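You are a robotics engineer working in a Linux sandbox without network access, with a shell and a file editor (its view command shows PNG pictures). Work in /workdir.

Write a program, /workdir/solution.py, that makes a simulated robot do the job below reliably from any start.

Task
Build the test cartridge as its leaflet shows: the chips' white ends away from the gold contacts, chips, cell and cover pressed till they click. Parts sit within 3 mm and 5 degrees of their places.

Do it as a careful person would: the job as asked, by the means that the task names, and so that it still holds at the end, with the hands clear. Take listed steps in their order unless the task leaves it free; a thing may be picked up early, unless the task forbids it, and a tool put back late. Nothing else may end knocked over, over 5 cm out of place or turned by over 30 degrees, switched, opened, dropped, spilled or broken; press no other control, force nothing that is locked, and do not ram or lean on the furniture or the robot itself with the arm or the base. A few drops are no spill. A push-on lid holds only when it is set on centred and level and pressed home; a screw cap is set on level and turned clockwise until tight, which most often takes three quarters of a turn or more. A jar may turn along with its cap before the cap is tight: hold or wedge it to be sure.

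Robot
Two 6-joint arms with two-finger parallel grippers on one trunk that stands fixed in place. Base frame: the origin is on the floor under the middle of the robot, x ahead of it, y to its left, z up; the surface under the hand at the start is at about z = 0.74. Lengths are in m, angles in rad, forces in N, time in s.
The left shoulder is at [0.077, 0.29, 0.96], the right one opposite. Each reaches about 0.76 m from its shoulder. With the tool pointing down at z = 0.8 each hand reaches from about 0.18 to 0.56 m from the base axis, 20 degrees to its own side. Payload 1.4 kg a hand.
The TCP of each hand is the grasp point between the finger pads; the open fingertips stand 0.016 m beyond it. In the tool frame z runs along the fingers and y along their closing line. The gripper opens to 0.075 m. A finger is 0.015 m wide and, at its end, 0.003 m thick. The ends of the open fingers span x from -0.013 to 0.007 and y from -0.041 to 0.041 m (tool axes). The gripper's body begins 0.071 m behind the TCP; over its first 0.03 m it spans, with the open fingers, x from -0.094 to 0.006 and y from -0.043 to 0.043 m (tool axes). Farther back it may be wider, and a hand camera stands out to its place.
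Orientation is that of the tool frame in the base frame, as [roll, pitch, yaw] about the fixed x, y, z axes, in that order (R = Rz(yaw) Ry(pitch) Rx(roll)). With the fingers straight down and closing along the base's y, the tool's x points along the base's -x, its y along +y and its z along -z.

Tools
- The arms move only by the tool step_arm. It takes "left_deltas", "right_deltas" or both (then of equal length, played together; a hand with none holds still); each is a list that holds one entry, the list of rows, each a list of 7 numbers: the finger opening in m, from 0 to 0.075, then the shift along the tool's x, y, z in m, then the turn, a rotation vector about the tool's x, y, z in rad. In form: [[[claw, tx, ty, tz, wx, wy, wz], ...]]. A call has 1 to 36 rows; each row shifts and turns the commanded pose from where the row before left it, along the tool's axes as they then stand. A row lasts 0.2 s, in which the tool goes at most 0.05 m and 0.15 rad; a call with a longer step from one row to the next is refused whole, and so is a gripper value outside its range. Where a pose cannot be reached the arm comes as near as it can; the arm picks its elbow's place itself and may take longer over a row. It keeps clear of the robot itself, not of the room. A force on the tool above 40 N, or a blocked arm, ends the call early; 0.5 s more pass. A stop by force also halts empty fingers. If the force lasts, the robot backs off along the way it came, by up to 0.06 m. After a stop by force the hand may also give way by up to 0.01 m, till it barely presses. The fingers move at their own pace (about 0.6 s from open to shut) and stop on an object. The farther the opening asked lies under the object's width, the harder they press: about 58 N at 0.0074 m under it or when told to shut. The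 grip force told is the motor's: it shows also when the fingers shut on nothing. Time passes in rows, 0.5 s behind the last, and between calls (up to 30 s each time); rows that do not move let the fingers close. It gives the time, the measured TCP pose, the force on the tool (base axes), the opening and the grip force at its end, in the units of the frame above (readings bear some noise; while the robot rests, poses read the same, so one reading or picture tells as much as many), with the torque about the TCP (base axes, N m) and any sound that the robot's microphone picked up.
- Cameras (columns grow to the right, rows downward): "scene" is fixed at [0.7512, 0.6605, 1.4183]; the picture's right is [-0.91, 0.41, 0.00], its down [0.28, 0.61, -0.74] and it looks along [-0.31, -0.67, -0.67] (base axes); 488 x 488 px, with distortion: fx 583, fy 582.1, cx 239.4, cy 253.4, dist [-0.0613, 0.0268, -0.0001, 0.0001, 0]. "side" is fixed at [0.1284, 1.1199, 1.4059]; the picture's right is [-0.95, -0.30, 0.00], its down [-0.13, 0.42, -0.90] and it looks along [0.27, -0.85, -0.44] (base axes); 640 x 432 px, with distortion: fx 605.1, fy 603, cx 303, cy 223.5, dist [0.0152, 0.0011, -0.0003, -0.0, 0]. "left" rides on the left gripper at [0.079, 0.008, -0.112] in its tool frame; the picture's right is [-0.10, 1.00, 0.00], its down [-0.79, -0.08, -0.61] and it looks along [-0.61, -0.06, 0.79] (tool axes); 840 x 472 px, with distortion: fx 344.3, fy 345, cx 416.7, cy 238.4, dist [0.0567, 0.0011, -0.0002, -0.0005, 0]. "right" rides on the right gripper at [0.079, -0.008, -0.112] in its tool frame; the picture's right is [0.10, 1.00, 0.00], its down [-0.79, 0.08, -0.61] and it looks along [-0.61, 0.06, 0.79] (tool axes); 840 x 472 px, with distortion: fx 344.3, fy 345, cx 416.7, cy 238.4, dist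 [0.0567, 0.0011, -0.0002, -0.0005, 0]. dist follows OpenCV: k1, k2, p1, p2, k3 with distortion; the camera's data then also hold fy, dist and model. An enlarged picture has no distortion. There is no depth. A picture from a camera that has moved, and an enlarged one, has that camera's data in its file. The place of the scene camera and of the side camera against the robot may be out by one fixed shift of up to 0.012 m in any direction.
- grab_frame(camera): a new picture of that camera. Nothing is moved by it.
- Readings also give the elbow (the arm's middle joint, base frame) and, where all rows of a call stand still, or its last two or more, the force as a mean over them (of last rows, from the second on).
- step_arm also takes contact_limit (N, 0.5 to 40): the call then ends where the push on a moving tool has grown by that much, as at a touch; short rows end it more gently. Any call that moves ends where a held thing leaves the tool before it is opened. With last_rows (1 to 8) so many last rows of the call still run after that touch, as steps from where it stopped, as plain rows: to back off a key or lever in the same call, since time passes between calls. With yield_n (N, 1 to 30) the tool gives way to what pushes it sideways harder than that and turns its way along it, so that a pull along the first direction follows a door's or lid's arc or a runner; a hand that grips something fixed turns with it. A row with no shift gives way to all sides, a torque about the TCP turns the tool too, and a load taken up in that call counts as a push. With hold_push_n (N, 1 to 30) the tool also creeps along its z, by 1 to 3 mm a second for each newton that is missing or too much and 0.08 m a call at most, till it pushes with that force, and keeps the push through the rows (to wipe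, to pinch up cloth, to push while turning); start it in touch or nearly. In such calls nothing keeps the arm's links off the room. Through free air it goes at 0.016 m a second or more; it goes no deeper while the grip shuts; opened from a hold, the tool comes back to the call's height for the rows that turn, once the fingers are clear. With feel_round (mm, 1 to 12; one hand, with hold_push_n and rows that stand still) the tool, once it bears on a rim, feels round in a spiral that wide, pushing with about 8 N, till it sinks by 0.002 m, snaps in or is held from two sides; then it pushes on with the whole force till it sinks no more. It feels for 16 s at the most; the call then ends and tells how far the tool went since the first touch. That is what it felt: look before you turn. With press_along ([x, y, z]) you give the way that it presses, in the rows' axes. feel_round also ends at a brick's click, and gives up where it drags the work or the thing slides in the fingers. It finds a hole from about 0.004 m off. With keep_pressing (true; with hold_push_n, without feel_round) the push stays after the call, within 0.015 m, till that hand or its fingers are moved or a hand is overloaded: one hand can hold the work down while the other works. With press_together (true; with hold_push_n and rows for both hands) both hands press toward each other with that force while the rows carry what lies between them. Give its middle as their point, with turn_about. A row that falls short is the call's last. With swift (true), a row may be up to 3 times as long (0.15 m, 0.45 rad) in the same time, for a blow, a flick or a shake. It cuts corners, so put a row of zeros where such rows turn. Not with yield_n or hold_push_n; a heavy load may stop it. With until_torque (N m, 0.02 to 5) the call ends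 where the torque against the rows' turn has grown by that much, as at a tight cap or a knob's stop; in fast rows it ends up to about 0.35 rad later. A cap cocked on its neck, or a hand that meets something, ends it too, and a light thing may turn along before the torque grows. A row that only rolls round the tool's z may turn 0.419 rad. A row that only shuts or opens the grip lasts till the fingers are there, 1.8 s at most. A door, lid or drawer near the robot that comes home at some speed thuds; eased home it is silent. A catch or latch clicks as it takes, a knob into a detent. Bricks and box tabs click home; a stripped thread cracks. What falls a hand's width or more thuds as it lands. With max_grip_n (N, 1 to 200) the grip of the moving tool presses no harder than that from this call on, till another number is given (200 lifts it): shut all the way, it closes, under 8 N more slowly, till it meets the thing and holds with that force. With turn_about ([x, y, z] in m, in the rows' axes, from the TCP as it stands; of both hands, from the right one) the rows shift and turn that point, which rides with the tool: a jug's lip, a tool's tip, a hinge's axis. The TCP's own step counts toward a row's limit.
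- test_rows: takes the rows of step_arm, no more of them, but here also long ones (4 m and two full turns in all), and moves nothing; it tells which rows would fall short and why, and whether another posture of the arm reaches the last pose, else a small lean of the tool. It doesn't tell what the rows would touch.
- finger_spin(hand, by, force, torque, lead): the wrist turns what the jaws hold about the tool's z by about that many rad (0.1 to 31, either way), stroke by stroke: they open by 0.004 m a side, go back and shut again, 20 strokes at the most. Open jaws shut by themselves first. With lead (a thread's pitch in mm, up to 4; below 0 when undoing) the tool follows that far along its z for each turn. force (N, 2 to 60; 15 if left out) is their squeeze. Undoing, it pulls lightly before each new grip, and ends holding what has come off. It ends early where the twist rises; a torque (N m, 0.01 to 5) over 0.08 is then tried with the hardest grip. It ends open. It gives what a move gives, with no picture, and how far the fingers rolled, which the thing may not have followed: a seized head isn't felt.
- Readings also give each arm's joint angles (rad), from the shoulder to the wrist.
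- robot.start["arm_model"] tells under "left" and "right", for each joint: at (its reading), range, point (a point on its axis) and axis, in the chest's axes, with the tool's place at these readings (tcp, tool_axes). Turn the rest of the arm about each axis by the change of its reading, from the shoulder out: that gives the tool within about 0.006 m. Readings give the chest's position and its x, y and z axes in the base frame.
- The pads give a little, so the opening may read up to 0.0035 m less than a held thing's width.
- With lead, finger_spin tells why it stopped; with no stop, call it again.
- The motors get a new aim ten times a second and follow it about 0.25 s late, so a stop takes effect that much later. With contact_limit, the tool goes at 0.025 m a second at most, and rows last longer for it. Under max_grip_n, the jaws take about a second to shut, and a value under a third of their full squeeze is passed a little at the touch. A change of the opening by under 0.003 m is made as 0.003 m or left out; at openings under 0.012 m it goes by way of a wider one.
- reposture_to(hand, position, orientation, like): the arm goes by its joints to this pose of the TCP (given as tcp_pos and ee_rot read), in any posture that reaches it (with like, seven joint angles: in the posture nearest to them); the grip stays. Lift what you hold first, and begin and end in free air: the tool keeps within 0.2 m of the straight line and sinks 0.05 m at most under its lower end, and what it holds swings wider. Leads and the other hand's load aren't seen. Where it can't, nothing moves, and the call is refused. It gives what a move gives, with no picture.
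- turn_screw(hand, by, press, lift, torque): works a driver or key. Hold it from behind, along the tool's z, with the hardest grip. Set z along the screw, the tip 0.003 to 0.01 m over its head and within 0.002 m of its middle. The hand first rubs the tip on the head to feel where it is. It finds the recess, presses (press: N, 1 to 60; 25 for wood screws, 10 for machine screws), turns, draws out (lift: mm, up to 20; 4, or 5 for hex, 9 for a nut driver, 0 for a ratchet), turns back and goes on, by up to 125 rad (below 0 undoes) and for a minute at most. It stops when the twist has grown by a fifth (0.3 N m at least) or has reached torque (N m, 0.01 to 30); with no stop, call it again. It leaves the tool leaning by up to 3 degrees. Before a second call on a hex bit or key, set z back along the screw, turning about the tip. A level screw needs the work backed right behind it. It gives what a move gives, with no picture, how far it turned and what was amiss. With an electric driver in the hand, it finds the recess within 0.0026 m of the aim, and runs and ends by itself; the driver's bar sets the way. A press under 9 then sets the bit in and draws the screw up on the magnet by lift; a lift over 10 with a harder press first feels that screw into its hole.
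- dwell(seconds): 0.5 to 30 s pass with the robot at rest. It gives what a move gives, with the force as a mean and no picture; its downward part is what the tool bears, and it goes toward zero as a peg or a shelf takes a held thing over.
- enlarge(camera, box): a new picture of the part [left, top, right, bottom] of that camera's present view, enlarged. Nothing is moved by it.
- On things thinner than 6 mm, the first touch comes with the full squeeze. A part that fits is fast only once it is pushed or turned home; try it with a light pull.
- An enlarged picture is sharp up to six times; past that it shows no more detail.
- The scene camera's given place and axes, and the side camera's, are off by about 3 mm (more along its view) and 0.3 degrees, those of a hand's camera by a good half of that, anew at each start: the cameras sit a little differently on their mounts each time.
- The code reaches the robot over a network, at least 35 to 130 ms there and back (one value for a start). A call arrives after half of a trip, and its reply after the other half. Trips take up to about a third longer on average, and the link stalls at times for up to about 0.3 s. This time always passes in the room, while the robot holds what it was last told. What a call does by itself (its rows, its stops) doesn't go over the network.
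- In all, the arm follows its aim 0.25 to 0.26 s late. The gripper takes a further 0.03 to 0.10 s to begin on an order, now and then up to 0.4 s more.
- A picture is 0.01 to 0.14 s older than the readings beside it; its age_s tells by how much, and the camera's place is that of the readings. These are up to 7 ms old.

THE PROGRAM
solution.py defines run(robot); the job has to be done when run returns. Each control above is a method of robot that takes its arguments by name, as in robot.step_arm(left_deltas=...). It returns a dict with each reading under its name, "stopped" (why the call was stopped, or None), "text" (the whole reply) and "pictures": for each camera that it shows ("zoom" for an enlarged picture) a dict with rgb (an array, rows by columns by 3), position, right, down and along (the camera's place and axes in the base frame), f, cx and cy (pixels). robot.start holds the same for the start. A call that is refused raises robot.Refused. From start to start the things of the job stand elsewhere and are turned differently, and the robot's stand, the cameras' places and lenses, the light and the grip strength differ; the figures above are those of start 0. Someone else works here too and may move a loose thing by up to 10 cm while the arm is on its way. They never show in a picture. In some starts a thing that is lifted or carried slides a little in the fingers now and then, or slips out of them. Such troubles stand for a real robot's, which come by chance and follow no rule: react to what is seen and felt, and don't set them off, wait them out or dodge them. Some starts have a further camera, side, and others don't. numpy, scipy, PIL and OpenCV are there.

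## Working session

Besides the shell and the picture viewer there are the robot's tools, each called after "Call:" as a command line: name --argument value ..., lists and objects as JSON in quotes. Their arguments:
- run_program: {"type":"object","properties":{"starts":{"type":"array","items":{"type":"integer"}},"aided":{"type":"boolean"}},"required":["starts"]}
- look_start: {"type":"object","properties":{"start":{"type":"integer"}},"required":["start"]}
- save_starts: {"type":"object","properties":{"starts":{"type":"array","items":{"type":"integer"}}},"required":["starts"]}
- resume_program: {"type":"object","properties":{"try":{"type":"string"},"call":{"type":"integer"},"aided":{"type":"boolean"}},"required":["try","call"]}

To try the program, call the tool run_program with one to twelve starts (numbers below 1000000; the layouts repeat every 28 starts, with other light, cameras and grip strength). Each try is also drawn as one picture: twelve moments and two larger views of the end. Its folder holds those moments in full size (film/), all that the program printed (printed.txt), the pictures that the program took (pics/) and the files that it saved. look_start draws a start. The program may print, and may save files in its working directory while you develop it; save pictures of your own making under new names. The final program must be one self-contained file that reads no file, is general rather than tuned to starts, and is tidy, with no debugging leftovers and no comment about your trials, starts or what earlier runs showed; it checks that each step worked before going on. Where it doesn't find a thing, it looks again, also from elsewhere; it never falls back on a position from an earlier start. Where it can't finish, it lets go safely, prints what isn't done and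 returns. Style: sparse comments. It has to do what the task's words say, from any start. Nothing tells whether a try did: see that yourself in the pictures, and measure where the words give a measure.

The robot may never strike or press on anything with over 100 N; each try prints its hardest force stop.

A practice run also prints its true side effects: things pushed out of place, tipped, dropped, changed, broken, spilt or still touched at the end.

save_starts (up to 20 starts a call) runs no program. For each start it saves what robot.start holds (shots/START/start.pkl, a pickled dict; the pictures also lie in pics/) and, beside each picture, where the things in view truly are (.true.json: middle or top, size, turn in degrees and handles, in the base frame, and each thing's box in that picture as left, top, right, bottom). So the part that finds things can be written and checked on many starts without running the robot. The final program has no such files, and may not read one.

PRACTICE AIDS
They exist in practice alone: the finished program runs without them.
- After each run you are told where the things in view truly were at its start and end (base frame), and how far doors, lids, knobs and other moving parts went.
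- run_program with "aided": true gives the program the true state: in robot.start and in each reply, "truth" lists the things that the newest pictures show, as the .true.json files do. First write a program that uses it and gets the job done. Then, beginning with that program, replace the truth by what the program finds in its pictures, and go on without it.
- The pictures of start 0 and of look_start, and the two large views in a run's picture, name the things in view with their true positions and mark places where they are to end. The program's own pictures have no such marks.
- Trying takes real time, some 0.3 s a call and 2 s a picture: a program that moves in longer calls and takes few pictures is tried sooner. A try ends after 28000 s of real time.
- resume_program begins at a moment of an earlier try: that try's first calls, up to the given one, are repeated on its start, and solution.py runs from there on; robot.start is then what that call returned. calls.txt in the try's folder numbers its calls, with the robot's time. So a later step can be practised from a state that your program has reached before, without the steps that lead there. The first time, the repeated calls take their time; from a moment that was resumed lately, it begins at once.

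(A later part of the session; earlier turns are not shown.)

```bash
cd /workdir && wc -l src/*.py && cat src/e_scene.py
```

```text
   173 src/a_geom.py
   339 src/b_vision.py
   298 src/c_parts.py
   240 src/d_arm.py
   453 src/e_scene.py
   259 src/f_plan.py
   518 src/g_build.py
  2280 total
# ---------------------------------------------------------------- finding things

LEGIBLE = 0.15  # how far a label has to face the camera


def slopes(rgb):
    """Colour gradients, evened out so that faint and strong edges count nearly alike."""
    image = cv2.GaussianBlur(rgb.astype("f4"), (0, 0), 1.1)
    g = np.dstack([cv2.Sobel(image, -1, 1, 0), cv2.Sobel(image, -1, 0, 1)]) / 8
    g /= np.sqrt((g ** 2).sum(2, keepdims=True) + 36)
    return g[..., :3].copy(), g[..., 3:].copy()


class Stencil:
    """Slides small drawings of a kind of part over the picture, up to reach mm from a point."""

    def __init__(self, pic, kind, point, reach):
        uv, zoom = pic.project(point), pic.fx / norm(point - pic.T[:3, 3])
        half, scale = 1.25 * kind.radius * zoom, min(1, 26 / (kind.radius * zoom))
        self.window = pic.cut(uv - half - reach * zoom, uv + half + reach * zoom, scale)
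        self.stamp = pic.cut(uv - half, uv + half, 2 * scale)
        self.usable = (self.window and self.stamp and self.stamp.w // 2 <= self.window.w
                       and self.stamp.h // 2 <= self.window.h)
        if self.usable:
            self.seen = slopes(self.window.rgb)
            self.ground = np.median(self.window.rgb.reshape(-1, 3), 0)

    def by_edges(self, rgb, _):
        model = slopes(rgb)
        match = sum(cv2.matchTemplate(a, b, cv2.TM_CCORR) for a, b in zip(self.seen, model))
        return match / np.sqrt(1 + np.square(model).sum())

    def by_colours(self, rgb, mask):
        seen, model = (np.log(image.astype("f4") + 25) for image in (self.window.rgb, rgb))
        return -cv2.matchTemplate(seen, model, cv2.TM_SQDIFF, mask=mask) / (1 + mask.sum())

    def match(self, kind, T, measure):
        """How well a part posed like T matches at best, and where its middle is in the window."""
        drawing = Drawing(self.stamp, [(kind.shape, T)])
        size, mask = (self.stamp.w // 2, self.stamp.h // 2), drawing.ids >= 0
        rgb, mask = (cv2.resize(image.astype("f4"), size, interpolation=cv2.INTER_AREA)
                     for image in (np.where(mask[..., None], drawing.rgb, self.ground), mask))
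        _, best, _, corner = cv2.minMaxLoc(measure(rgb, mask))
        return best, corner + (self.stamp.project(apply(T, kind.middle)) - 0.5) / 2


def likely_poses(pic, kinds, spot, tier):
    """The kinds and poses, lying about spot, whose drawings are most like the picture."""
    point, found = spot + [0, 0, kinds[0].middle[2]], []
    stencil = Stencil(pic, kinds[0], point, 0.95 * kinds[0].radius)
    for kind in kinds if stencil.usable else []:
        for (roll, pitch), yaw in itertools.product(kind.rests[tier], range(0, 360, 15)):
            T = turn(z=yaw) @ turn(y=pitch) @ turn(x=roll) @ shift(*-kind.middle)
            level = spot[2] - apply(T, kind.corners)[:, 2].min()
            there = shift(*pic.on_level(pic.project(point), level)) @ T
            likeness, uv = stencil.match(kind, there, stencil.by_edges)
            found.append((likeness, kind, shift(*stencil.window.on_level(uv, level)) @ T))
    return [f[1:] for f in sorted(found, key=lambda f: -f[0])]


def strangeness(pic, bodies):
    """For each pixel, 0 to 1: how unlike it is to what the known bodies should show there."""
    drawing = Drawing(pic, bodies)
    seen, model = (np.log(cv2.GaussianBlur(rgb.astype("f4"), (0, 0), 0.8) + 25)
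                   for rgb in (pic.rgb, drawing.rgb))
    hidden = drawing.hands(9) > 0
    off = seen - model
    off[hidden] = np.median(off[~hidden], 0)
    usual = cv2.medianBlur((off * 80 + 128).clip(0, 255).astype(np.uint8), 75)
    amount = np.abs(off - (usual - 128.0) / 80).max(2).astype("f4")
    return cv2.erode((amount - 0.12) / 0.3, np.ones((2, 2))).clip(0, 1) * ~hidden


def colour_error(pic, bodies, others):
    """How far the picture's colours are from the bodies', but for their brightness as a whole."""
    drawing = Drawing(pic, bodies + others)
    mine = drawing.shows(len(bodies))
    off = np.log((pic.rgb[mine] + 25.0) / (drawing.rgb[mine] + 25))
    return np.abs(off - np.median(off)).max(1).mean() if mine.any() else np.inf


def explains(pic, bodies, others):
    """Whether the picture's colours are more like the bodies' than like those behind them."""
    without, drawing = Drawing(pic, others), Drawing(pic, bodies + others)
    mine, seen = drawing.shows(len(bodies)), np.log(pic.rgb + 25.0)
    rest = ~mine & (without.hands(9) == 0)
    if mine.sum() < 100 or rest.sum() < 100:
        return False
    seen -= np.median((seen - np.log(without.rgb + 25))[rest], 0)
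    there, absent = ((seen - np.log(d.rgb + 25))[mine] for d in (drawing, without))
    there -= np.median(there).clip(-0.2, 0.2)
    return np.abs(there).max(1).mean() < 0.85 * np.abs(absent).max(1).mean() + 0.03


def in_the_open(pic, body, others):
    return Drawing(pic, [body] + others).shows(1).sum() > 0.65 * Drawing(pic, [body]).shows(1).sum()


def mat_pose(pic, level):
    """Roughly where the kit's blue mat lies."""
    cell = 4
    x, y = np.meshgrid(np.arange(150, 900, cell), np.arange(-700, 700, cell), indexing="ij")
    P = np.stack([x, y, np.full(x.shape, level)], -1)
    uv = pic.project(P).astype("f4")
    r, g, b = np.moveaxis(cv2.remap(pic.rgb, uv[..., 0], uv[..., 1], cv2.INTER_LINEAR) + 1.0, -1, 0)
    blue = (b > 1.2 * r) & (g > 1.15 * r) & (b < 1.7 * g)
    votes = np.where(blue, 1, -0.3 * pic.shows(P)).astype("f4")
    u, v = np.meshgrid(*[np.arange(-300, 301, cell)] * 2, indexing="ij")
    found = []
    for yaw in range(-90, 90, 3):
        along = apply(turn(z=-yaw), np.stack([u, v, 0 * u], -1))
        mat = (np.abs(along[..., :2]) <= [100, 280]).all(-1).astype("f4")
        sums = cv2.filter2D(votes, -1, mat, borderType=cv2.BORDER_CONSTANT)
        _, best, _, (j, i) = cv2.minMaxLoc(sums)
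        found.append((best, x[i, j], y[i, j], yaw))
    _, x, y, yaw = max(found)
    return shift(x, y, level) @ turn(z=yaw)


class Part:
    """A part that has been found. While an arm holds it, held is its pose in that tool."""

    def __init__(self, kind, T):
        self.kind, self.lying = kind, T
        self.built = self.clicked = self.jammed = False
        self.misses = 0  # how often in a row the fingers did not get hold of it
        self.unread = kind in CHIPS  # its label and its white end are still to be seen from near
        self.arm = self.held = None

    @property
    def T(self):
        return self.arm.T @ self.held if self.arm else self.lying

    def put(self, T, arm=None):
        self.lying, self.arm, self.held = T, arm, arm and inv(arm.T) @ T

    def seen(self, T, pic):
        """Seen by the other hand, it tells where the holding hand is rather than how it is held."""
        if self.arm and self.arm.hand != pic.camera:
            self.arm.T = T @ inv(self.held)
        else:
            self.put(T, self.arm)

    def middle(self):
        return apply(self.T, self.kind.middle)

    def around(self, margin):
        return apply(self.T, lattice(self.kind.bounds + np.tile([-margin, margin], 3), 1000))


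class Scene:
    """What is known of the bench. Its frame is the base's, as near as the kit's pose tells it."""

    TABLE_HEIGHT = 740

    def __init__(self, link):
        self.link, self.kit, self.parts = link, None, []
        self.fastened = []  # kinds that have clicked home, and go with the part that they are on
        self.lost = {}  # where parts that went missing were last seen
        self.doubtful = []  # spots that looked like a part but showed none
        self.arms = {hand: Arm(link, hand) for hand in HANDS}

    def part(self, kind):
        return next((p for p in self.parts if p.kind is kind), None)

    def seat(self, kind):
        if kind is UNREAD_CHIP:
            kind = self.unknown(BIG_CHIPS)[0]
        return (self.part(kind.on).T if kind.on else self.kit) @ kind.seat

    def unknown(self, kinds):
        return [kind for kind in kinds if not self.part(kind) and kind not in self.fastened]

    def missing(self, kinds):
        absent = self.unknown(kinds)
        unread = [p for p in self.parts if p.kind is UNREAD_CHIP]
        if len(unread) >= len(set(absent) & set(BIG_CHIPS)):
            return [kind for kind in absent if kind not in BIG_CHIPS]
        return absent

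    def members(self, kind, T):
        return [(kind, T)] + [(k, T @ k.seat) for k in self.fastened if k.on is kind]

    def shapes(self, kind, T):
        return [(k.shape, at) for k, at in self.members(kind, T)]

    def bodies(self, but=None, built=None):
        """Shapes and poses: all of them, those that stand fast (built), or the others."""
        fast, rest = [(KIT, self.kit)], []
        for part in self.parts:
            if part is not but:
                (fast if part.built else rest).extend(self.shapes(part.kind, part.T))
        for arm in self.arms.values():
            rest += finger_bodies(arm.T, arm.width()) + [(PALM, arm.T)]
        return {True: fast, False: rest, None: fast + rest}[built]

    def solids(self, but=None):
        return sum((solids_at(T, kind.boxes) for p in self.parts if p is not but and not p.arm
                    for kind, T in self.members(p.kind, p.T)), solids_at(self.kit, KIT_BOXES))

    def ground(self, P):
        """The height of the mat or the table under P."""
        on_mat = (np.abs(apply(inv(self.kit), P)[..., :2]) < [100, 280]).all(-1)
        return self.kit[2, 3] + np.where(on_mat, 0, TABLE)

    def height(self, kind, T):
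        """How far a part at T is over the ground."""
        corners = apply(T, kind.corners)
        return (corners[:, 2] - self.ground(corners)).min()

    def grounded(self, kind, T, pic):
        """What seems to be under the ground is nearer to the camera than it seems."""
        ray = pic.T[:3, 3] - T[:3, 3]
        return shift(*max(0, -self.height(kind, T)) * ray / ray[2]) @ T

    def wedged(self, part):
        """Whether a chip sticks in a foam block otherwise than through the block's slots."""
        x0, x1, y0, y1 = part.kind.bounds[:4] + [1.5, -1.5, 0.3, -0.3]
        T = inv(self.kit) @ part.T
        P = apply(T, lattice((x0, x1, y0, y1, 2, 2), 2))
        return any((np.abs(P - [x, y, 7]) < [a, b, 4.5]).all(1).any()
                   and norm(T[:2, 3] - [x, y]) > 3 for x, y, a, b in FOAMS)

    def follow_kit(self):
        """Whether the kit was pushed. If so, what lies on it is taken to have gone along."""
        before = self.kit
        riders = [p for p in self.parts if not p.arm and self.ground(p.middle()) == before[2, 3]]
        self.find_kit()
        moved = gap(before, self.kit)
        if norm(moved[:3]) + 4 * abs(moved[5]) < 12 or abs(moved[5]) > 90:
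            self.kit = before
        for part in riders:
            part.put(self.kit @ inv(before) @ part.T)
        return self.kit is not before

    def find_kit(self, pic=None):
        pic = pic or Picture.of(self.link.call("grab_frame", camera="scene")["pictures"]["scene"])
        level = self.TABLE_HEIGHT - TABLE
        eye, rough = pic.T[:3, 3], mat_pose(pic, level)
        parts = [(KIT, np.eye(4)), (SHELL.shape, SHELL.seat)]
        fit = max((fit_pose([pic], parts, rough @ turn(z=yaw), variance(15, 12, 1.5, 3), [],
                            (25, 12, 6, 3, 2)) for yaw in (0, 180)), key=lambda f: f.score)
        if fit.sure(0.35, 60):
            kit = shift(*fit.T[:2, 3], level) @ turn(z=heading(fit.T))
            slant = apply(kit @ inv(fit.T), eye) - eye
            self.kit = shift(*-slant[:2]) @ kit

    def locate(self, arm, slack=0):
        """Wide looks, till the hand is found and no longer creeps."""
        for _ in range(4):
            before = arm.T
            pic = self.look(arm, slack=slack)
            if norm(gap(before, arm.T)[:3]) < 4 and (pic.anchored or slack):
                break
            slack = 10
            self.link.call("dwell", seconds=1)
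        return pic

    def look(self, arm, focus=None, on_board=False, slack=0):
        """A picture from the arm's camera. What stands fast in it tells where the arm truly is.

        on_board lets the board alone settle that, since all else has a little play against it.
        """
        pic = arm.shoot(focus)
        T, cov = arm.T, 4 * arm.doubt() + slack ** 2 * variance(1, 1, 0.2, 0.2)
        fast = [(shape, inv(T) @ at) for shape, at in self.bodies(built=True)]
        rest = self.bodies(built=False)
        doubt = np.sqrt(np.trace(cov[:3, :3])) + 2 * np.sqrt(np.trace(cov[3:, 3:]))
        radii = [r for r in (40, 20, 8, 4) if r < 1.5 * doubt] + [2, 1]
        radii += [0.5] * (focus is not None)
        fit = fit_pose([pic], fast, T, cov, rest, radii[:-2] if on_board else radii)
        if slack:
            near = fit_pose([pic], fast, T, cov, rest, (4, 2, 1))
            fit = max(fit, near, key=lambda f: f.score * f.sure(0.4))
        if on_board:
            rest += [(shape, fit.T @ at) for shape, at in fast if shape is not BOARD.shape]
            board = [(shape, at) for shape, at in fast if shape is BOARD.shape]
            fit = fit_pose([pic], board, fit.T, cov, rest, (2, 1, 0.5), T)
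        if fit.sure(0.4):
            arm.seen_at(T @ inv(fit.T) @ T, fit.cov)
        pic.T, pic.anchored = arm.T @ arm.mount, fit.sure(0.4)
        return pic

    def fit(self, kind, T, pic, spread, turning, but=None):
        """The best pose near T. Unless the part is held, a level one is preferred."""
        radii = [r for r in (24, 12, 6, 3) if r <= 2.5 * spread] + [1.5, 0.8, 0.5]
        middle = shift(*kind.middle)
        guesses = [(T @ middle, turning, 0)]
        if abs(T[2, 2]) > 0.96 and not (but and but.arm):
            guesses.append((levelled(T @ middle), 0.8, 0.04))
        looks = [self.shapes(kind, inv(middle))] + [[(shape, inv(middle))] for shape in kind.guises]
        others = self.bodies(but)
        fits = [(fit_pose([pic], shapes, guess, variance(spread, spread, lean, turning), others,
                          radii), bonus) for guess, lean, bonus in guesses for shapes in looks]
        fit = max(fits, key=lambda f: f[0].score + f[1])[0]
        fit.T = fit.T @ inv(middle)
        return fit

    def merit(self, pic, kind, fit, but=None):
        return fit.score - colour_error(pic, self.shapes(kind, fit.T), self.bodies(but))

    def believable(self, pic, kind, fit):
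        edge_on = kind is CELL and abs(facing(fit.T, pic)) < 0.4
        if not fit.sure() or edge_on or not -12 < self.height(kind, fit.T) < 30:
            return False
        return fit.sure(0.8, 80) or explains(pic, self.shapes(kind, fit.T), self.bodies())

    def find(self, part, pic, spread, turning):
        """Corrects a part's pose by a picture, if the part is there; gives the fit."""
        fit = self.fit(part.kind, part.T, pic, spread, turning, part)
        while spread > 1.1 and not fit.sure(0.7):
            spread, turning = spread / 2, turning / 2
            nearer = self.fit(part.kind, part.T, pic, spread, turning, part)
            fit = max(fit, nearer, key=lambda f: f.score * f.sure())
        if part.kind is CELL and not part.arm and fit.T[2, 2] < -0.98:
            fit.T = self.grounded(CELL, fit.T, pic)
        if fit.sure():
            part.seen(fit.T, pic)
        return fit

    def candidates(self, part):
        """Each kind and turn that a part may prove to have once it is seen from above."""
        kinds = [part.kind] * (part.kind is not UNREAD_CHIP)
        if part.kind in BIG_CHIPS + [UNREAD_CHIP]:
            kinds += self.unknown(BIG_CHIPS)
        turns = (0, 180) if part.kind in CHIPS else (0, 30, -30) if part.kind is CELL else (0,)
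        return list(itertools.product(kinds, turns))

    def find_holder(self, part, pic):
        """Roughly, by the other hand's picture of the part, where the hand that holds it is."""
        middle = part.middle()
        stencil = Stencil(pic, part.kind, middle, 35)
        if stencil.usable:
            _, uv = max((stencil.match(kind, part.T @ turn(z=yaw), stencil.by_colours)
                         for kind, yaw in self.candidates(part)), key=lambda match: match[0])
            there = pic.T[:3, 3] + apply(inv(pic.T), middle)[2] * stencil.window.rays(uv)
            part.arm.T = shift(*there - middle) @ part.arm.T

    def read(self, part, pic, spread, turning):
        """Whether the part is there, with any label and turned any way that it may be."""
        fits = [(self.fit(kind, part.T @ turn(z=yaw), pic, spread, turning, part), kind, yaw)
                for kind, yaw in self.candidates(part)]
        fit, kind, yaw = max(fits, key=lambda f: self.merit(pic, f[1], f[0], part))
        if fit.sure():
            part.kind, part.unread = kind, False
            part.put(part.T @ turn(z=yaw), part.arm)
            part.seen(fit.T, pic)
        return fit.sure()

    def usual_places(self, kind):
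        places = [self.kit @ home for home in kind.homes]
        if kind in self.lost and kind.on and self.part(kind.on):
            places += [self.seat(kind) @ shift(z=kind.proud), self.lost[kind]]
        return places

    def search(self, arm, kinds, patience):
        """Looks for the missing ones among kinds in what the arm's camera sees."""
        wide = self.locate(arm)
        for kind in kinds:
            for place in self.usual_places(kind):
                part = Part(kind, place)
                if kind in self.missing(kinds) and self.in_sight(wide, part.around(0)) > 0.3:
                    pic = arm.shoot(part.around(10))
                    if self.believable(pic, kind, self.find(part, pic, 2, 3)):
                        self.add(part)
        for group in ([COVER], [BOARD], [SHELL], BIG_CHIPS, [LOGIC_CHIP], [CELL]):
            failed, first = [], group[0]
            homes = [Part(first, self.kit @ T).around(0) for T in first.homes]
            if any(self.in_sight(wide, home) < 0.3 for home in homes):
                continue
            while len(failed) < patience:
                wanted = [kind for kind in self.missing(kinds) if kind in group]
                spot = self.strange_spot(wide, wanted, failed) if wanted else None
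                if spot is None:
                    break
                zoom = arm.shoot(spot + lattice((-1, 1, -1, 1, 0, 0), 2) * 2.3 * first.radius)
                if not self.identify(zoom, wanted + [UNREAD_CHIP] * (group is BIG_CHIPS), spot):
                    failed.append(spot)
            self.doubtful += failed

    def add(self, part):
        self.parts.append(part)
        if part.kind is SHELL and norm(gap(part.T, self.seat(SHELL))) < 3.5:
            part.put(self.seat(SHELL))
            part.built = True

    def build_in(self, part):
        if part.kind.presses:
            self.parts.remove(part)
            self.fastened.append(part.kind)
        else:
            seat = self.seat(part.kind)
            off = inv(seat) @ part.T
            part.put(seat @ shift(*off[:2, 3]) @ turn(z=heading(off)))
            part.built = True

    def in_sight(self, pic, P):
        """The share of the points that the picture shows."""
        u, v = pic.project(P[pic.shows(P, 5)]).astype(int).T
        return (Drawing(pic, self.bodies()).hands(4)[v, u] == 0).sum() / len(P)

    def strange_spot(self, pic, kinds, failed):
        """The place within reach that looks most like an unknown thing as big as these kinds."""
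        radius = kinds[0].radius
        uv = np.stack(np.meshgrid(np.arange(pic.w), np.arange(pic.h)), -1)
        P = pic.on_level(uv, self.kit[2, 3])
        x, y = P[..., 0], np.abs(P[..., 1])
        within = (x > 220) & (y < 540) & (np.hypot(x - 60, y - 300) < 700)
        x, y, _ = np.moveaxis(apply(inv(self.kit), P), -1, 0)
        lettering = (np.abs(x + 91) < 6) & (np.abs(y) < 48) & (np.ptp(pic.rgb, axis=2) < 70)
        strange = strangeness(pic, self.bodies()) * (within & ~lettering)
        strange *= np.clip(1 - (x - LEAFLET_FOOT) / 40, 0, 1)
        lost = [self.lost[kind][:3, 3] for kind in kinds if kind in self.lost]
        for spots, reach, weight in ((failed, 12, 0), (self.doubtful, 12, 0.4), (lost, 35, 2.5)):
            if spots:
                near = cKDTree(np.array(spots)[:, :2]).query(P[::4, ::4, :2])[0] < radius + reach
                strange[cv2.resize(near.astype(np.uint8), (pic.w, pic.h)) > 0] *= weight
        size = radius * pic.fx / norm(P[pic.h // 4, pic.w // 2] - pic.T[:3, 3])
        blurred = cv2.GaussianBlur(strange.astype("f4"), (0, 0), 0.45 * size)
        _, most, _, peak = cv2.minMaxLoc(blurred)
        if most < 0.04:
            return None
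        level = self.ground(P[peak[::-1]])
        in_shell = apply(inv(self.seat(SHELL)), pic.on_level(peak, level + 15))
        if (np.abs(in_shell[:2]) < [29, 62]).all():
            level = level + 10 * any(p.built for p in self.parts if p.kind is BOARD)
        return pic.on_level(peak, level + 5) - [0, 0, 5]

    def identify(self, pic, kinds, spot):
        known = [apply(T, k.middle) for p in self.parts for k, T in self.members(p.kind, p.T)]
        found = []
        for tier in (0, 1):
            for kind, T in likely_poses(pic, kinds, spot, tier)[:5]:
                fit = self.fit(kind, T, pic, 5, 12)
                alone = all(norm(apply(fit.T, kind.middle) - middle) > 7 for middle in known)
                if fit.sure(0.62, 40) and alone and self.believable(pic, kind, fit):
                    if in_the_open(pic, (kind.shape, fit.T), self.bodies()):
                        found.append((self.merit(pic, kind, fit), fit, kind))
            if any(fit.sure(0.75) for _, fit, _ in found):
                break
        if found:
            _, fit, kind = max(found, key=lambda f: f[0])
            unread = kind in BIG_CHIPS and facing(fit.T, pic) < LEGIBLE
            self.add(Part(UNREAD_CHIP if unread else kind, self.grounded(kind, fit.T, pic)))
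        return bool(found)


def facing(T, pic):
    """From 1 where the top of a part at T faces the camera to -1 where its underside does."""
    way = pic.T[:3, 3] - T[:3, 3]
    return T[:3, 2] @ way / norm(way)
```

```bash
cd /workdir && cat dev/replay.py && cat dev/ed.py && cat build.sh && grep -n "2\.54" src/*.py && grep -n "shortfall(room" src/*.py
```

```text
"feeds the pictures of one try to the Scene restored from another try of the same start"
from off import *
def raw(path):
    j=json.load(open(path[:-4]+'.json')); j['rgb']=cv2.imread(path)[:,:,::-1].copy(); return j
def feed(arm,path,mount0,width=None):
    p=Picture.of(raw(path)); read=p.T@inv(mount0); before=arm.read()
    play=gap(before,arm.T)-arm.error.at(before)[0]
    R=arm.link.readings; R[arm.hand+'_tcp_pos']=read[:3,3]/1000; R[arm.hand+'_ee_rot']=Rotation.from_matrix(read[:3,:3]).as_euler('xyz')
    if width: R[arm.hand+'_gripper_width']=width/1000
    play*=np.exp(-(norm(gap(before,read)[:3])/25)**2)
    arm.T=nudged(read,arm.error.at(read)[0]+play)
    def shoot(focus=None):
        q=Picture.of(raw(path)); q.T=arm.T@arm.mount; q.camera=arm.hand; return q
    arm.shoot=shoot
def mount0(b,hand):
    s=b.link.robot.start; return inv(readpose(s,hand))@Picture.of(s['pictures'][hand]).T
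__all__=[k for k in list(globals()) if not k.startswith('__')]
def sub(p,*pairs):
    p='/workdir/'+p;s=open(p).read()
    for a,b in zip(pairs[::2],pairs[1::2]):
        assert s.count(a)==1,(s.count(a),a)
        s=s.replace(a,b)
    open(p,'w').write(s)
#!/bin/bash
# build.sh [final | extra tail file]: makes solution.py
cd /workdir
cat src/[a-y]_*.py > solution.py
[ "$1" = final ] || cat dev/dbg.py $1 >> solution.py
python -c "import ast;ast.parse(open('solution.py').read())" && wc -l solution.py
src/c_parts.py:79:            for x in 4 + (np.arange(pins) - (pins - 1) / 2) * 2.54:
src/c_parts.py:97:    for x, d in itertools.product((np.arange(pins) - (pins - 1) / 2) * 2.54, SIDES):
src/f_plan.py:13:    return np.where(room > -3, 0.25 * shortfall(room, 4) + 3 * shortfall(room, 1.5), np.inf)
src/f_plan.py:38:        cost = (10 * shortfall(room, 0.25) + 30 * shortfall(room, 0.13) + 2 * (1 - down)
src/f_plan.py:232:        cost = np.where(ok, 8 * shortfall(room, 0.35), np.inf)
```

```bash
cd /workdir && cat src/c_parts.py | sed -n 1,140p; sed -n 1,60p src/f_plan.py
```

```text
# ---------------------------------------------------------------- the kit and its parts
# A part's origin is the middle of its underside. Built in, its x points away from the contacts.

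BLACK, WHITE, GREY, TIN = (28, 22, 20), (240, 235, 225), (150, 145, 140), Shape.METAL
MAT, WOOD, PINK, GREEN = (85, 130, 165), (215, 160, 85), (225, 120, 130), (25, 135, 55)
GOLD, CREAM, SLATE, TINNED = (235, 180, 50), (225, 215, 195), (105, 100, 100), (170, 160, 148)
LABELS = {"program chip": (215, 30, 15), "picture chip": (235, 190, 25),
          "memory chip": (20, 80, 200)}
SIDES = (-1, 1)
QUADRANTS = list(itertools.product(SIDES, SIDES))
TABLE, LEAFLET_FOOT = -11, 125  # in the kit's frame: a height, and a distance behind its middle
FOAMS = [(-44.8, 124.8 + 54.9 * k, 18.7, 11.1) for k in range(3)] + [(-45, -125, 13.7, 7.3)]
SOCKETS = [(45 - 23 * k, 19, 10.27, 7.62, 14) for k in range(3)] + [(-19.5, 13.9, 6.47, 3.81, 10)]


def kit_shape():
    s = Shape()
    s.patch(-900, 900, -1500, 1500, TABLE - 30, (200, 195, 185), 0.001)
    s.box(-100, 100, -280, 280, TABLE + 0.5, -1.3, (190, 145, 75), 0.3)
    s.box(-99.7, 99.7, -279.7, 279.7, -1.3, 0, MAT, 1)
    s.patch(-96.75, -85.6, -48.1, 48.1, 0.35, WHITE)
    s.ground()
    for x, y, length, width in FOAMS:
        s.box(x - length, x + length, y - width, y + width, 0, 12.1, PINK, 0.7)
        for row in np.array(SIDES) * (width - 3.48):
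            s.patch(x + 1.4 - length, x - 1.4 + length, y + row - 0.8, y + row + 0.8, 12.12,
                    (50, 10, 12))
    s.loft(ring(-45, -195, 9.6, 0, 16), ring(-45, -195, 9.6, 10, 16), PINK)
    for a, b in QUADRANTS:
        for x, y0, y1 in ((29.5, 48.35, 62.35), (15.45, 62.35, 69.45)):
            low, high = (rect(a * x - 15, a * 36.5 - 15, b * y0, b * y1, z) for z in (0, 2.35))
            s.walls(low, high, (95, 65, 30), 0.4)
            s.face(high, WOOD, 0.7)
    for b in SIDES:
        s.box(28, 68, 185 + b * 25, 185 + b * 35, 0, 12, WOOD, 0.1)
    return s.done()


def shell_shape():
    s = Shape()
    s.box(-29, 29, -62, 62, 0, 2.76, GREY)
    rim = [rect(-x, x, -y, y, z) for x, y, z in (
        (26.4, 59.4, 2.76), (26.4, 59.4, 4.8), (25.7, 58.75, 7.15), (24.6, 57.6, 7.15),
        (24.6, 57.6, 2.76))]
    for low, high, weight in zip(rim, rim[1:], (0.3, 0.3, 0.5, 0.3)):
        s.walls(low, high, GREY, weight)
    for x, y in ((4, 33), (4, -10), (10, -42), (-19, 52), (-19, -52)):
        s.loft(ring(x, y, 4.2, 2.76), ring(x, y, 4.2, 7), GREY)
    for y in (-52, 52):
        s.walls(ring(-19, y, 2.23, 7), ring(-19, y, 2.23, 10.2), GREY)
        s.loft(ring(-19, y, 2.23, 10.2), ring(-19, y, 1.4, 13.2), GREY)
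    return s.done()


def board_shape():
    s, floor, top = Shape(), 1.67, 7.33
    s.box(-25, 25, -58, 58, 0, floor, GREEN, 0.7)
    for y in (-52, 52):
        s.face(ring(-19, y, 2.55, floor + 0.02, 16), (20, 45, 60), 0.5)
    for y in range(-42, 43, 3):
        s.patch(-24.78, -18, y - 1.08, y + 1.08, floor + 0.1, GOLD, 0.5)
    for y, length, width, row, pins in SOCKETS:
        m = length - 0.77
        for border, colour in ((0.64, (205, 220, 195)), (0.41, GREEN)):
            a, b = length + border, width + border
            s.patch(4 - a, 4 + a, y - b, y + b, floor + 0.07 - border / 10, colour, 0.7)
        low, high = (rect(4 - length, 4 + length, y - width, y + width, z) for z in (floor, top))
        s.walls(low, high, SLATE)
        s.patch(4 - m, 4 + m, y - row + 1.33, y + row - 1.33, top, SLATE, 0.5)
        for d in SIDES:
            c = y + d * row
            s.patch(4 + d * m, 4 + d * length, y - width, y + width, top, SLATE, 0.5)
            s.patch(4 - m, 4 + m, c + d * 1.33, y + d * width, top, SLATE, 0.5)
            neck, foot = (rect(4.84 - m, 3.16 + m, c - 0.49, c + 0.49, z)
                          for z in (top - 0.84, floor + 0.05))
            s.walls(rect(4 - m, 4 + m, c - 1.33, c + 1.33, top), neck, (85, 80, 80), 0.3)
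            s.walls(neck, foot, BLACK)
            s.face(foot, BLACK)
            for x in 4 + (np.arange(pins) - (pins - 1) / 2) * 2.54:
                s.patch(x - 0.67, x + 0.67, c + d * 1.48, c + d * 2.32, top + 0.05, TINNED, 0.3)
    s.loft(ring(6, -42, 13.6, floor, 20), ring(6, -42, 13.6, 4.1, 20), CREAM)
    s.face(ring(6, -42, 4, 4.12, 20), GOLD)
    for angle in (55, 125, -55, -125):
        tab = [apply(shift(6, -42) @ turn(z=angle), rect(r, 15.05, -3.05, 3.05, z))
               for r, z in ((12.46, floor), (12.46, 6.14), (13.47, 7.69))]
        s.walls(tab[0], tab[1], CREAM, 0.3)
        s.loft(tab[1], tab[2], CREAM, 0.3)
    return s.done()


def chip_shape(label, length, width, row, pins):
    s = Shape()
    s.box(-length, length, -width, width, 5.6, 9.6, BLACK, 0.8)
    s.patch(length - 6.75, length - 0.6, 0.35 - width, width - 0.35, 9.98, WHITE)
    if label:
        s.patch(-17.45, 10.24, -6.82, 6.82, 9.98, label)
    for x, d in itertools.product((np.arange(pins) - (pins - 1) / 2) * 2.54, SIDES):
        s.box(x - 0.75, x + 0.75, d * (row - 0.6), d * (row + 0.3), 5.17, 7.73, TIN, 0.4)
        s.box(x - 0.33, x + 0.33, d * (row - 0.29), d * (row + 0.29), 0, 5.17, TIN, 0.15)
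    return s.done()


def cell_shape(dark=False):
    """Its face is dark, within a bright bevel, when it mirrors the gripper."""
    s, bright = Shape(), (205, 200, 190)
    low, high, top = (ring(0, 0, r, z, 32) for r, z in ((12.25, 0.83), (12.25, 4.5), (11.75, 4.92)))
    s.walls(low, high, TIN)
    s.face(low[::-1], bright)
    if dark:
        s.walls(high, top, bright)
        s.face(top, (70, 64, 55))
    else:
        s.face(high, bright)
    s.patch(-4.52, 4.52, -0.83, 0.83, 4.94, (55, 48, 45), 0.5 if dark else 1)
    s.patch(-0.83, 0.83, -4.52, 4.52, 4.95, (55, 48, 45), 0.5 if dark else 1)
    return s.done()


def cover_shape():
    s = Shape()
    s.box(-29, 29, -62, 62, 10, 19.1, GREY, 0.7)
    s.box(27, 29, -62, 62, 0, 10, GREY, 0.3)
    for d in SIDES:
        s.box(-29, 27, d * 60, d * 62, 0, 10, GREY, 0.3)
        s.box(-29, -27, d * 48, d * 60, 0, 10, GREY, 0.3)
    s.patch(-16.9, -7, -48, 48, 19.66, BLACK)
    bars = [(20, 30, 200), (220, 25, 20), (220, 25, 200), (25, 200, 35), (25, 205, 205),
            (230, 220, 25), WHITE]
    for y, colour in zip(np.arange(7) * 96 / 7 - 48, bars):
        s.patch(-7, 23, y, y + 96 / 7, 19.66, colour)
    return s.done()


KIT = kit_shape()
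KIT_BOXES = [(-900, 900, -1500, 1500, -200, TABLE), (-100, 100, -280, 280, -50, 0),
             (-54.6, -35.4, -204.6, -185.4, -50, 10), (28, 68, 150, 160, -50, 12),
             (28, 68, 210, 220, -50, 12), (-51.4, 21.4, 48.3, 69.4, -50, 2.44),
             (-51.4, 21.4, -69.4, -48.3, -50, 2.44),
             *[(x - a, x + a, y - b, y + b, -50, 12.6) for x, y, a, b in FOAMS]]

# ---------------------------------------------------------------- choosing grips and places

def shortfall(value, wanted):
    return np.maximum(wanted - value, 0)


def cheapest(costs, count):
    order = np.argsort(costs)[:count]
    return order[np.isfinite(costs[order])]


def crowding(room):
    return np.where(room > -3, 0.25 * shortfall(room, 4) + 3 * shortfall(room, 1.5), np.inf)


def viewpoint(spot, distance):
    """The hand and the tool pose that show a spot best, well clear of the fingers."""
    back = shift(*-(EYE + distance * np.array([-0.37, 0, 0.93])))
    options = [(8 * shortfall(ease(hand, T), 0.3) + abs(lean - 5) / 30 + abs(yaw) / 60
                + 0.01 * shortfall(side * T[1, 3], 50) + 0.05 * shortfall(T[0, 3], 250), hand, T)
               for hand, side in HANDS.items() for yaw in range(-45, 46, 15)
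               for lean in range(-15, 36, 5) for T in [tool_pose(spot, yaw, lean) @ back]]
    return min(options, key=lambda option: option[0])[1:]


class Planner:
    SPARE_TO_TAKE, SPARE_TO_LEAVE = 10, 5.5  # how much wider than the part the fingers open
    REGRIP, HANDOVER = 3, 6

    def __init__(self, scene):
        self.scene = scene

    def reach_cost(self, hand, tools):
        """How awkward it is for a hand to work from above at tool poses; infinite if it can't."""
        arm = self.scene.arms[hand]
        room = np.minimum(arm.ease(tools), arm.ease(shift(z=25) @ tools))
        down, view = -tools[..., 2, 2], tools[..., 2, :3] @ EYE / norm(EYE)
        cost = (10 * shortfall(room, 0.25) + 30 * shortfall(room, 0.13) + 2 * (1 - down)
                + 6 * shortfall(view, 0.55) + 0.3 * shortfall(arm.headroom(tools), 20))
        return np.where((room > 0.003) & (down > 0.62), cost, np.inf)

    def work_cost(self, hand, tools, widths, spare, solids, own=()):
        """reach_cost, plus a cost for coming near things with the fingers open or shut."""
        cost = self.reach_cost(hand, tools)
        ok = np.flatnonzero(np.isfinite(cost))
        wide, shut = (hand_points(tools[ok], widths[ok] + extra) for extra in (spare, 0))
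        room = np.minimum(clearance(wide, solids), clearance(shut, solids))
        room = np.minimum(room, 2 * clearance(wide, own))
        P = apply(inv(self.scene.kit), wide)
        near_leaflet = (P[..., 0] - LEAFLET_FOOT - 0.5 * (P[..., 2] - TABLE)).max(-1)
        cost[ok] += crowding(room) + 0.12 * np.maximum(near_leaflet, 0)
        return cost

    def grip_cost(self, hand, part, T, spare, grips=None):
        """The cost of holding the part at T: with each grip of its kind, or as it is held now."""
        kind = part.kind
        grips, widths = grips or (kind.grips, kind.widths)
        return self.work_cost(hand, T @ grips, widths, spare, self.scene.solids(part),
                              solids_at(T, kind.boxes))
```

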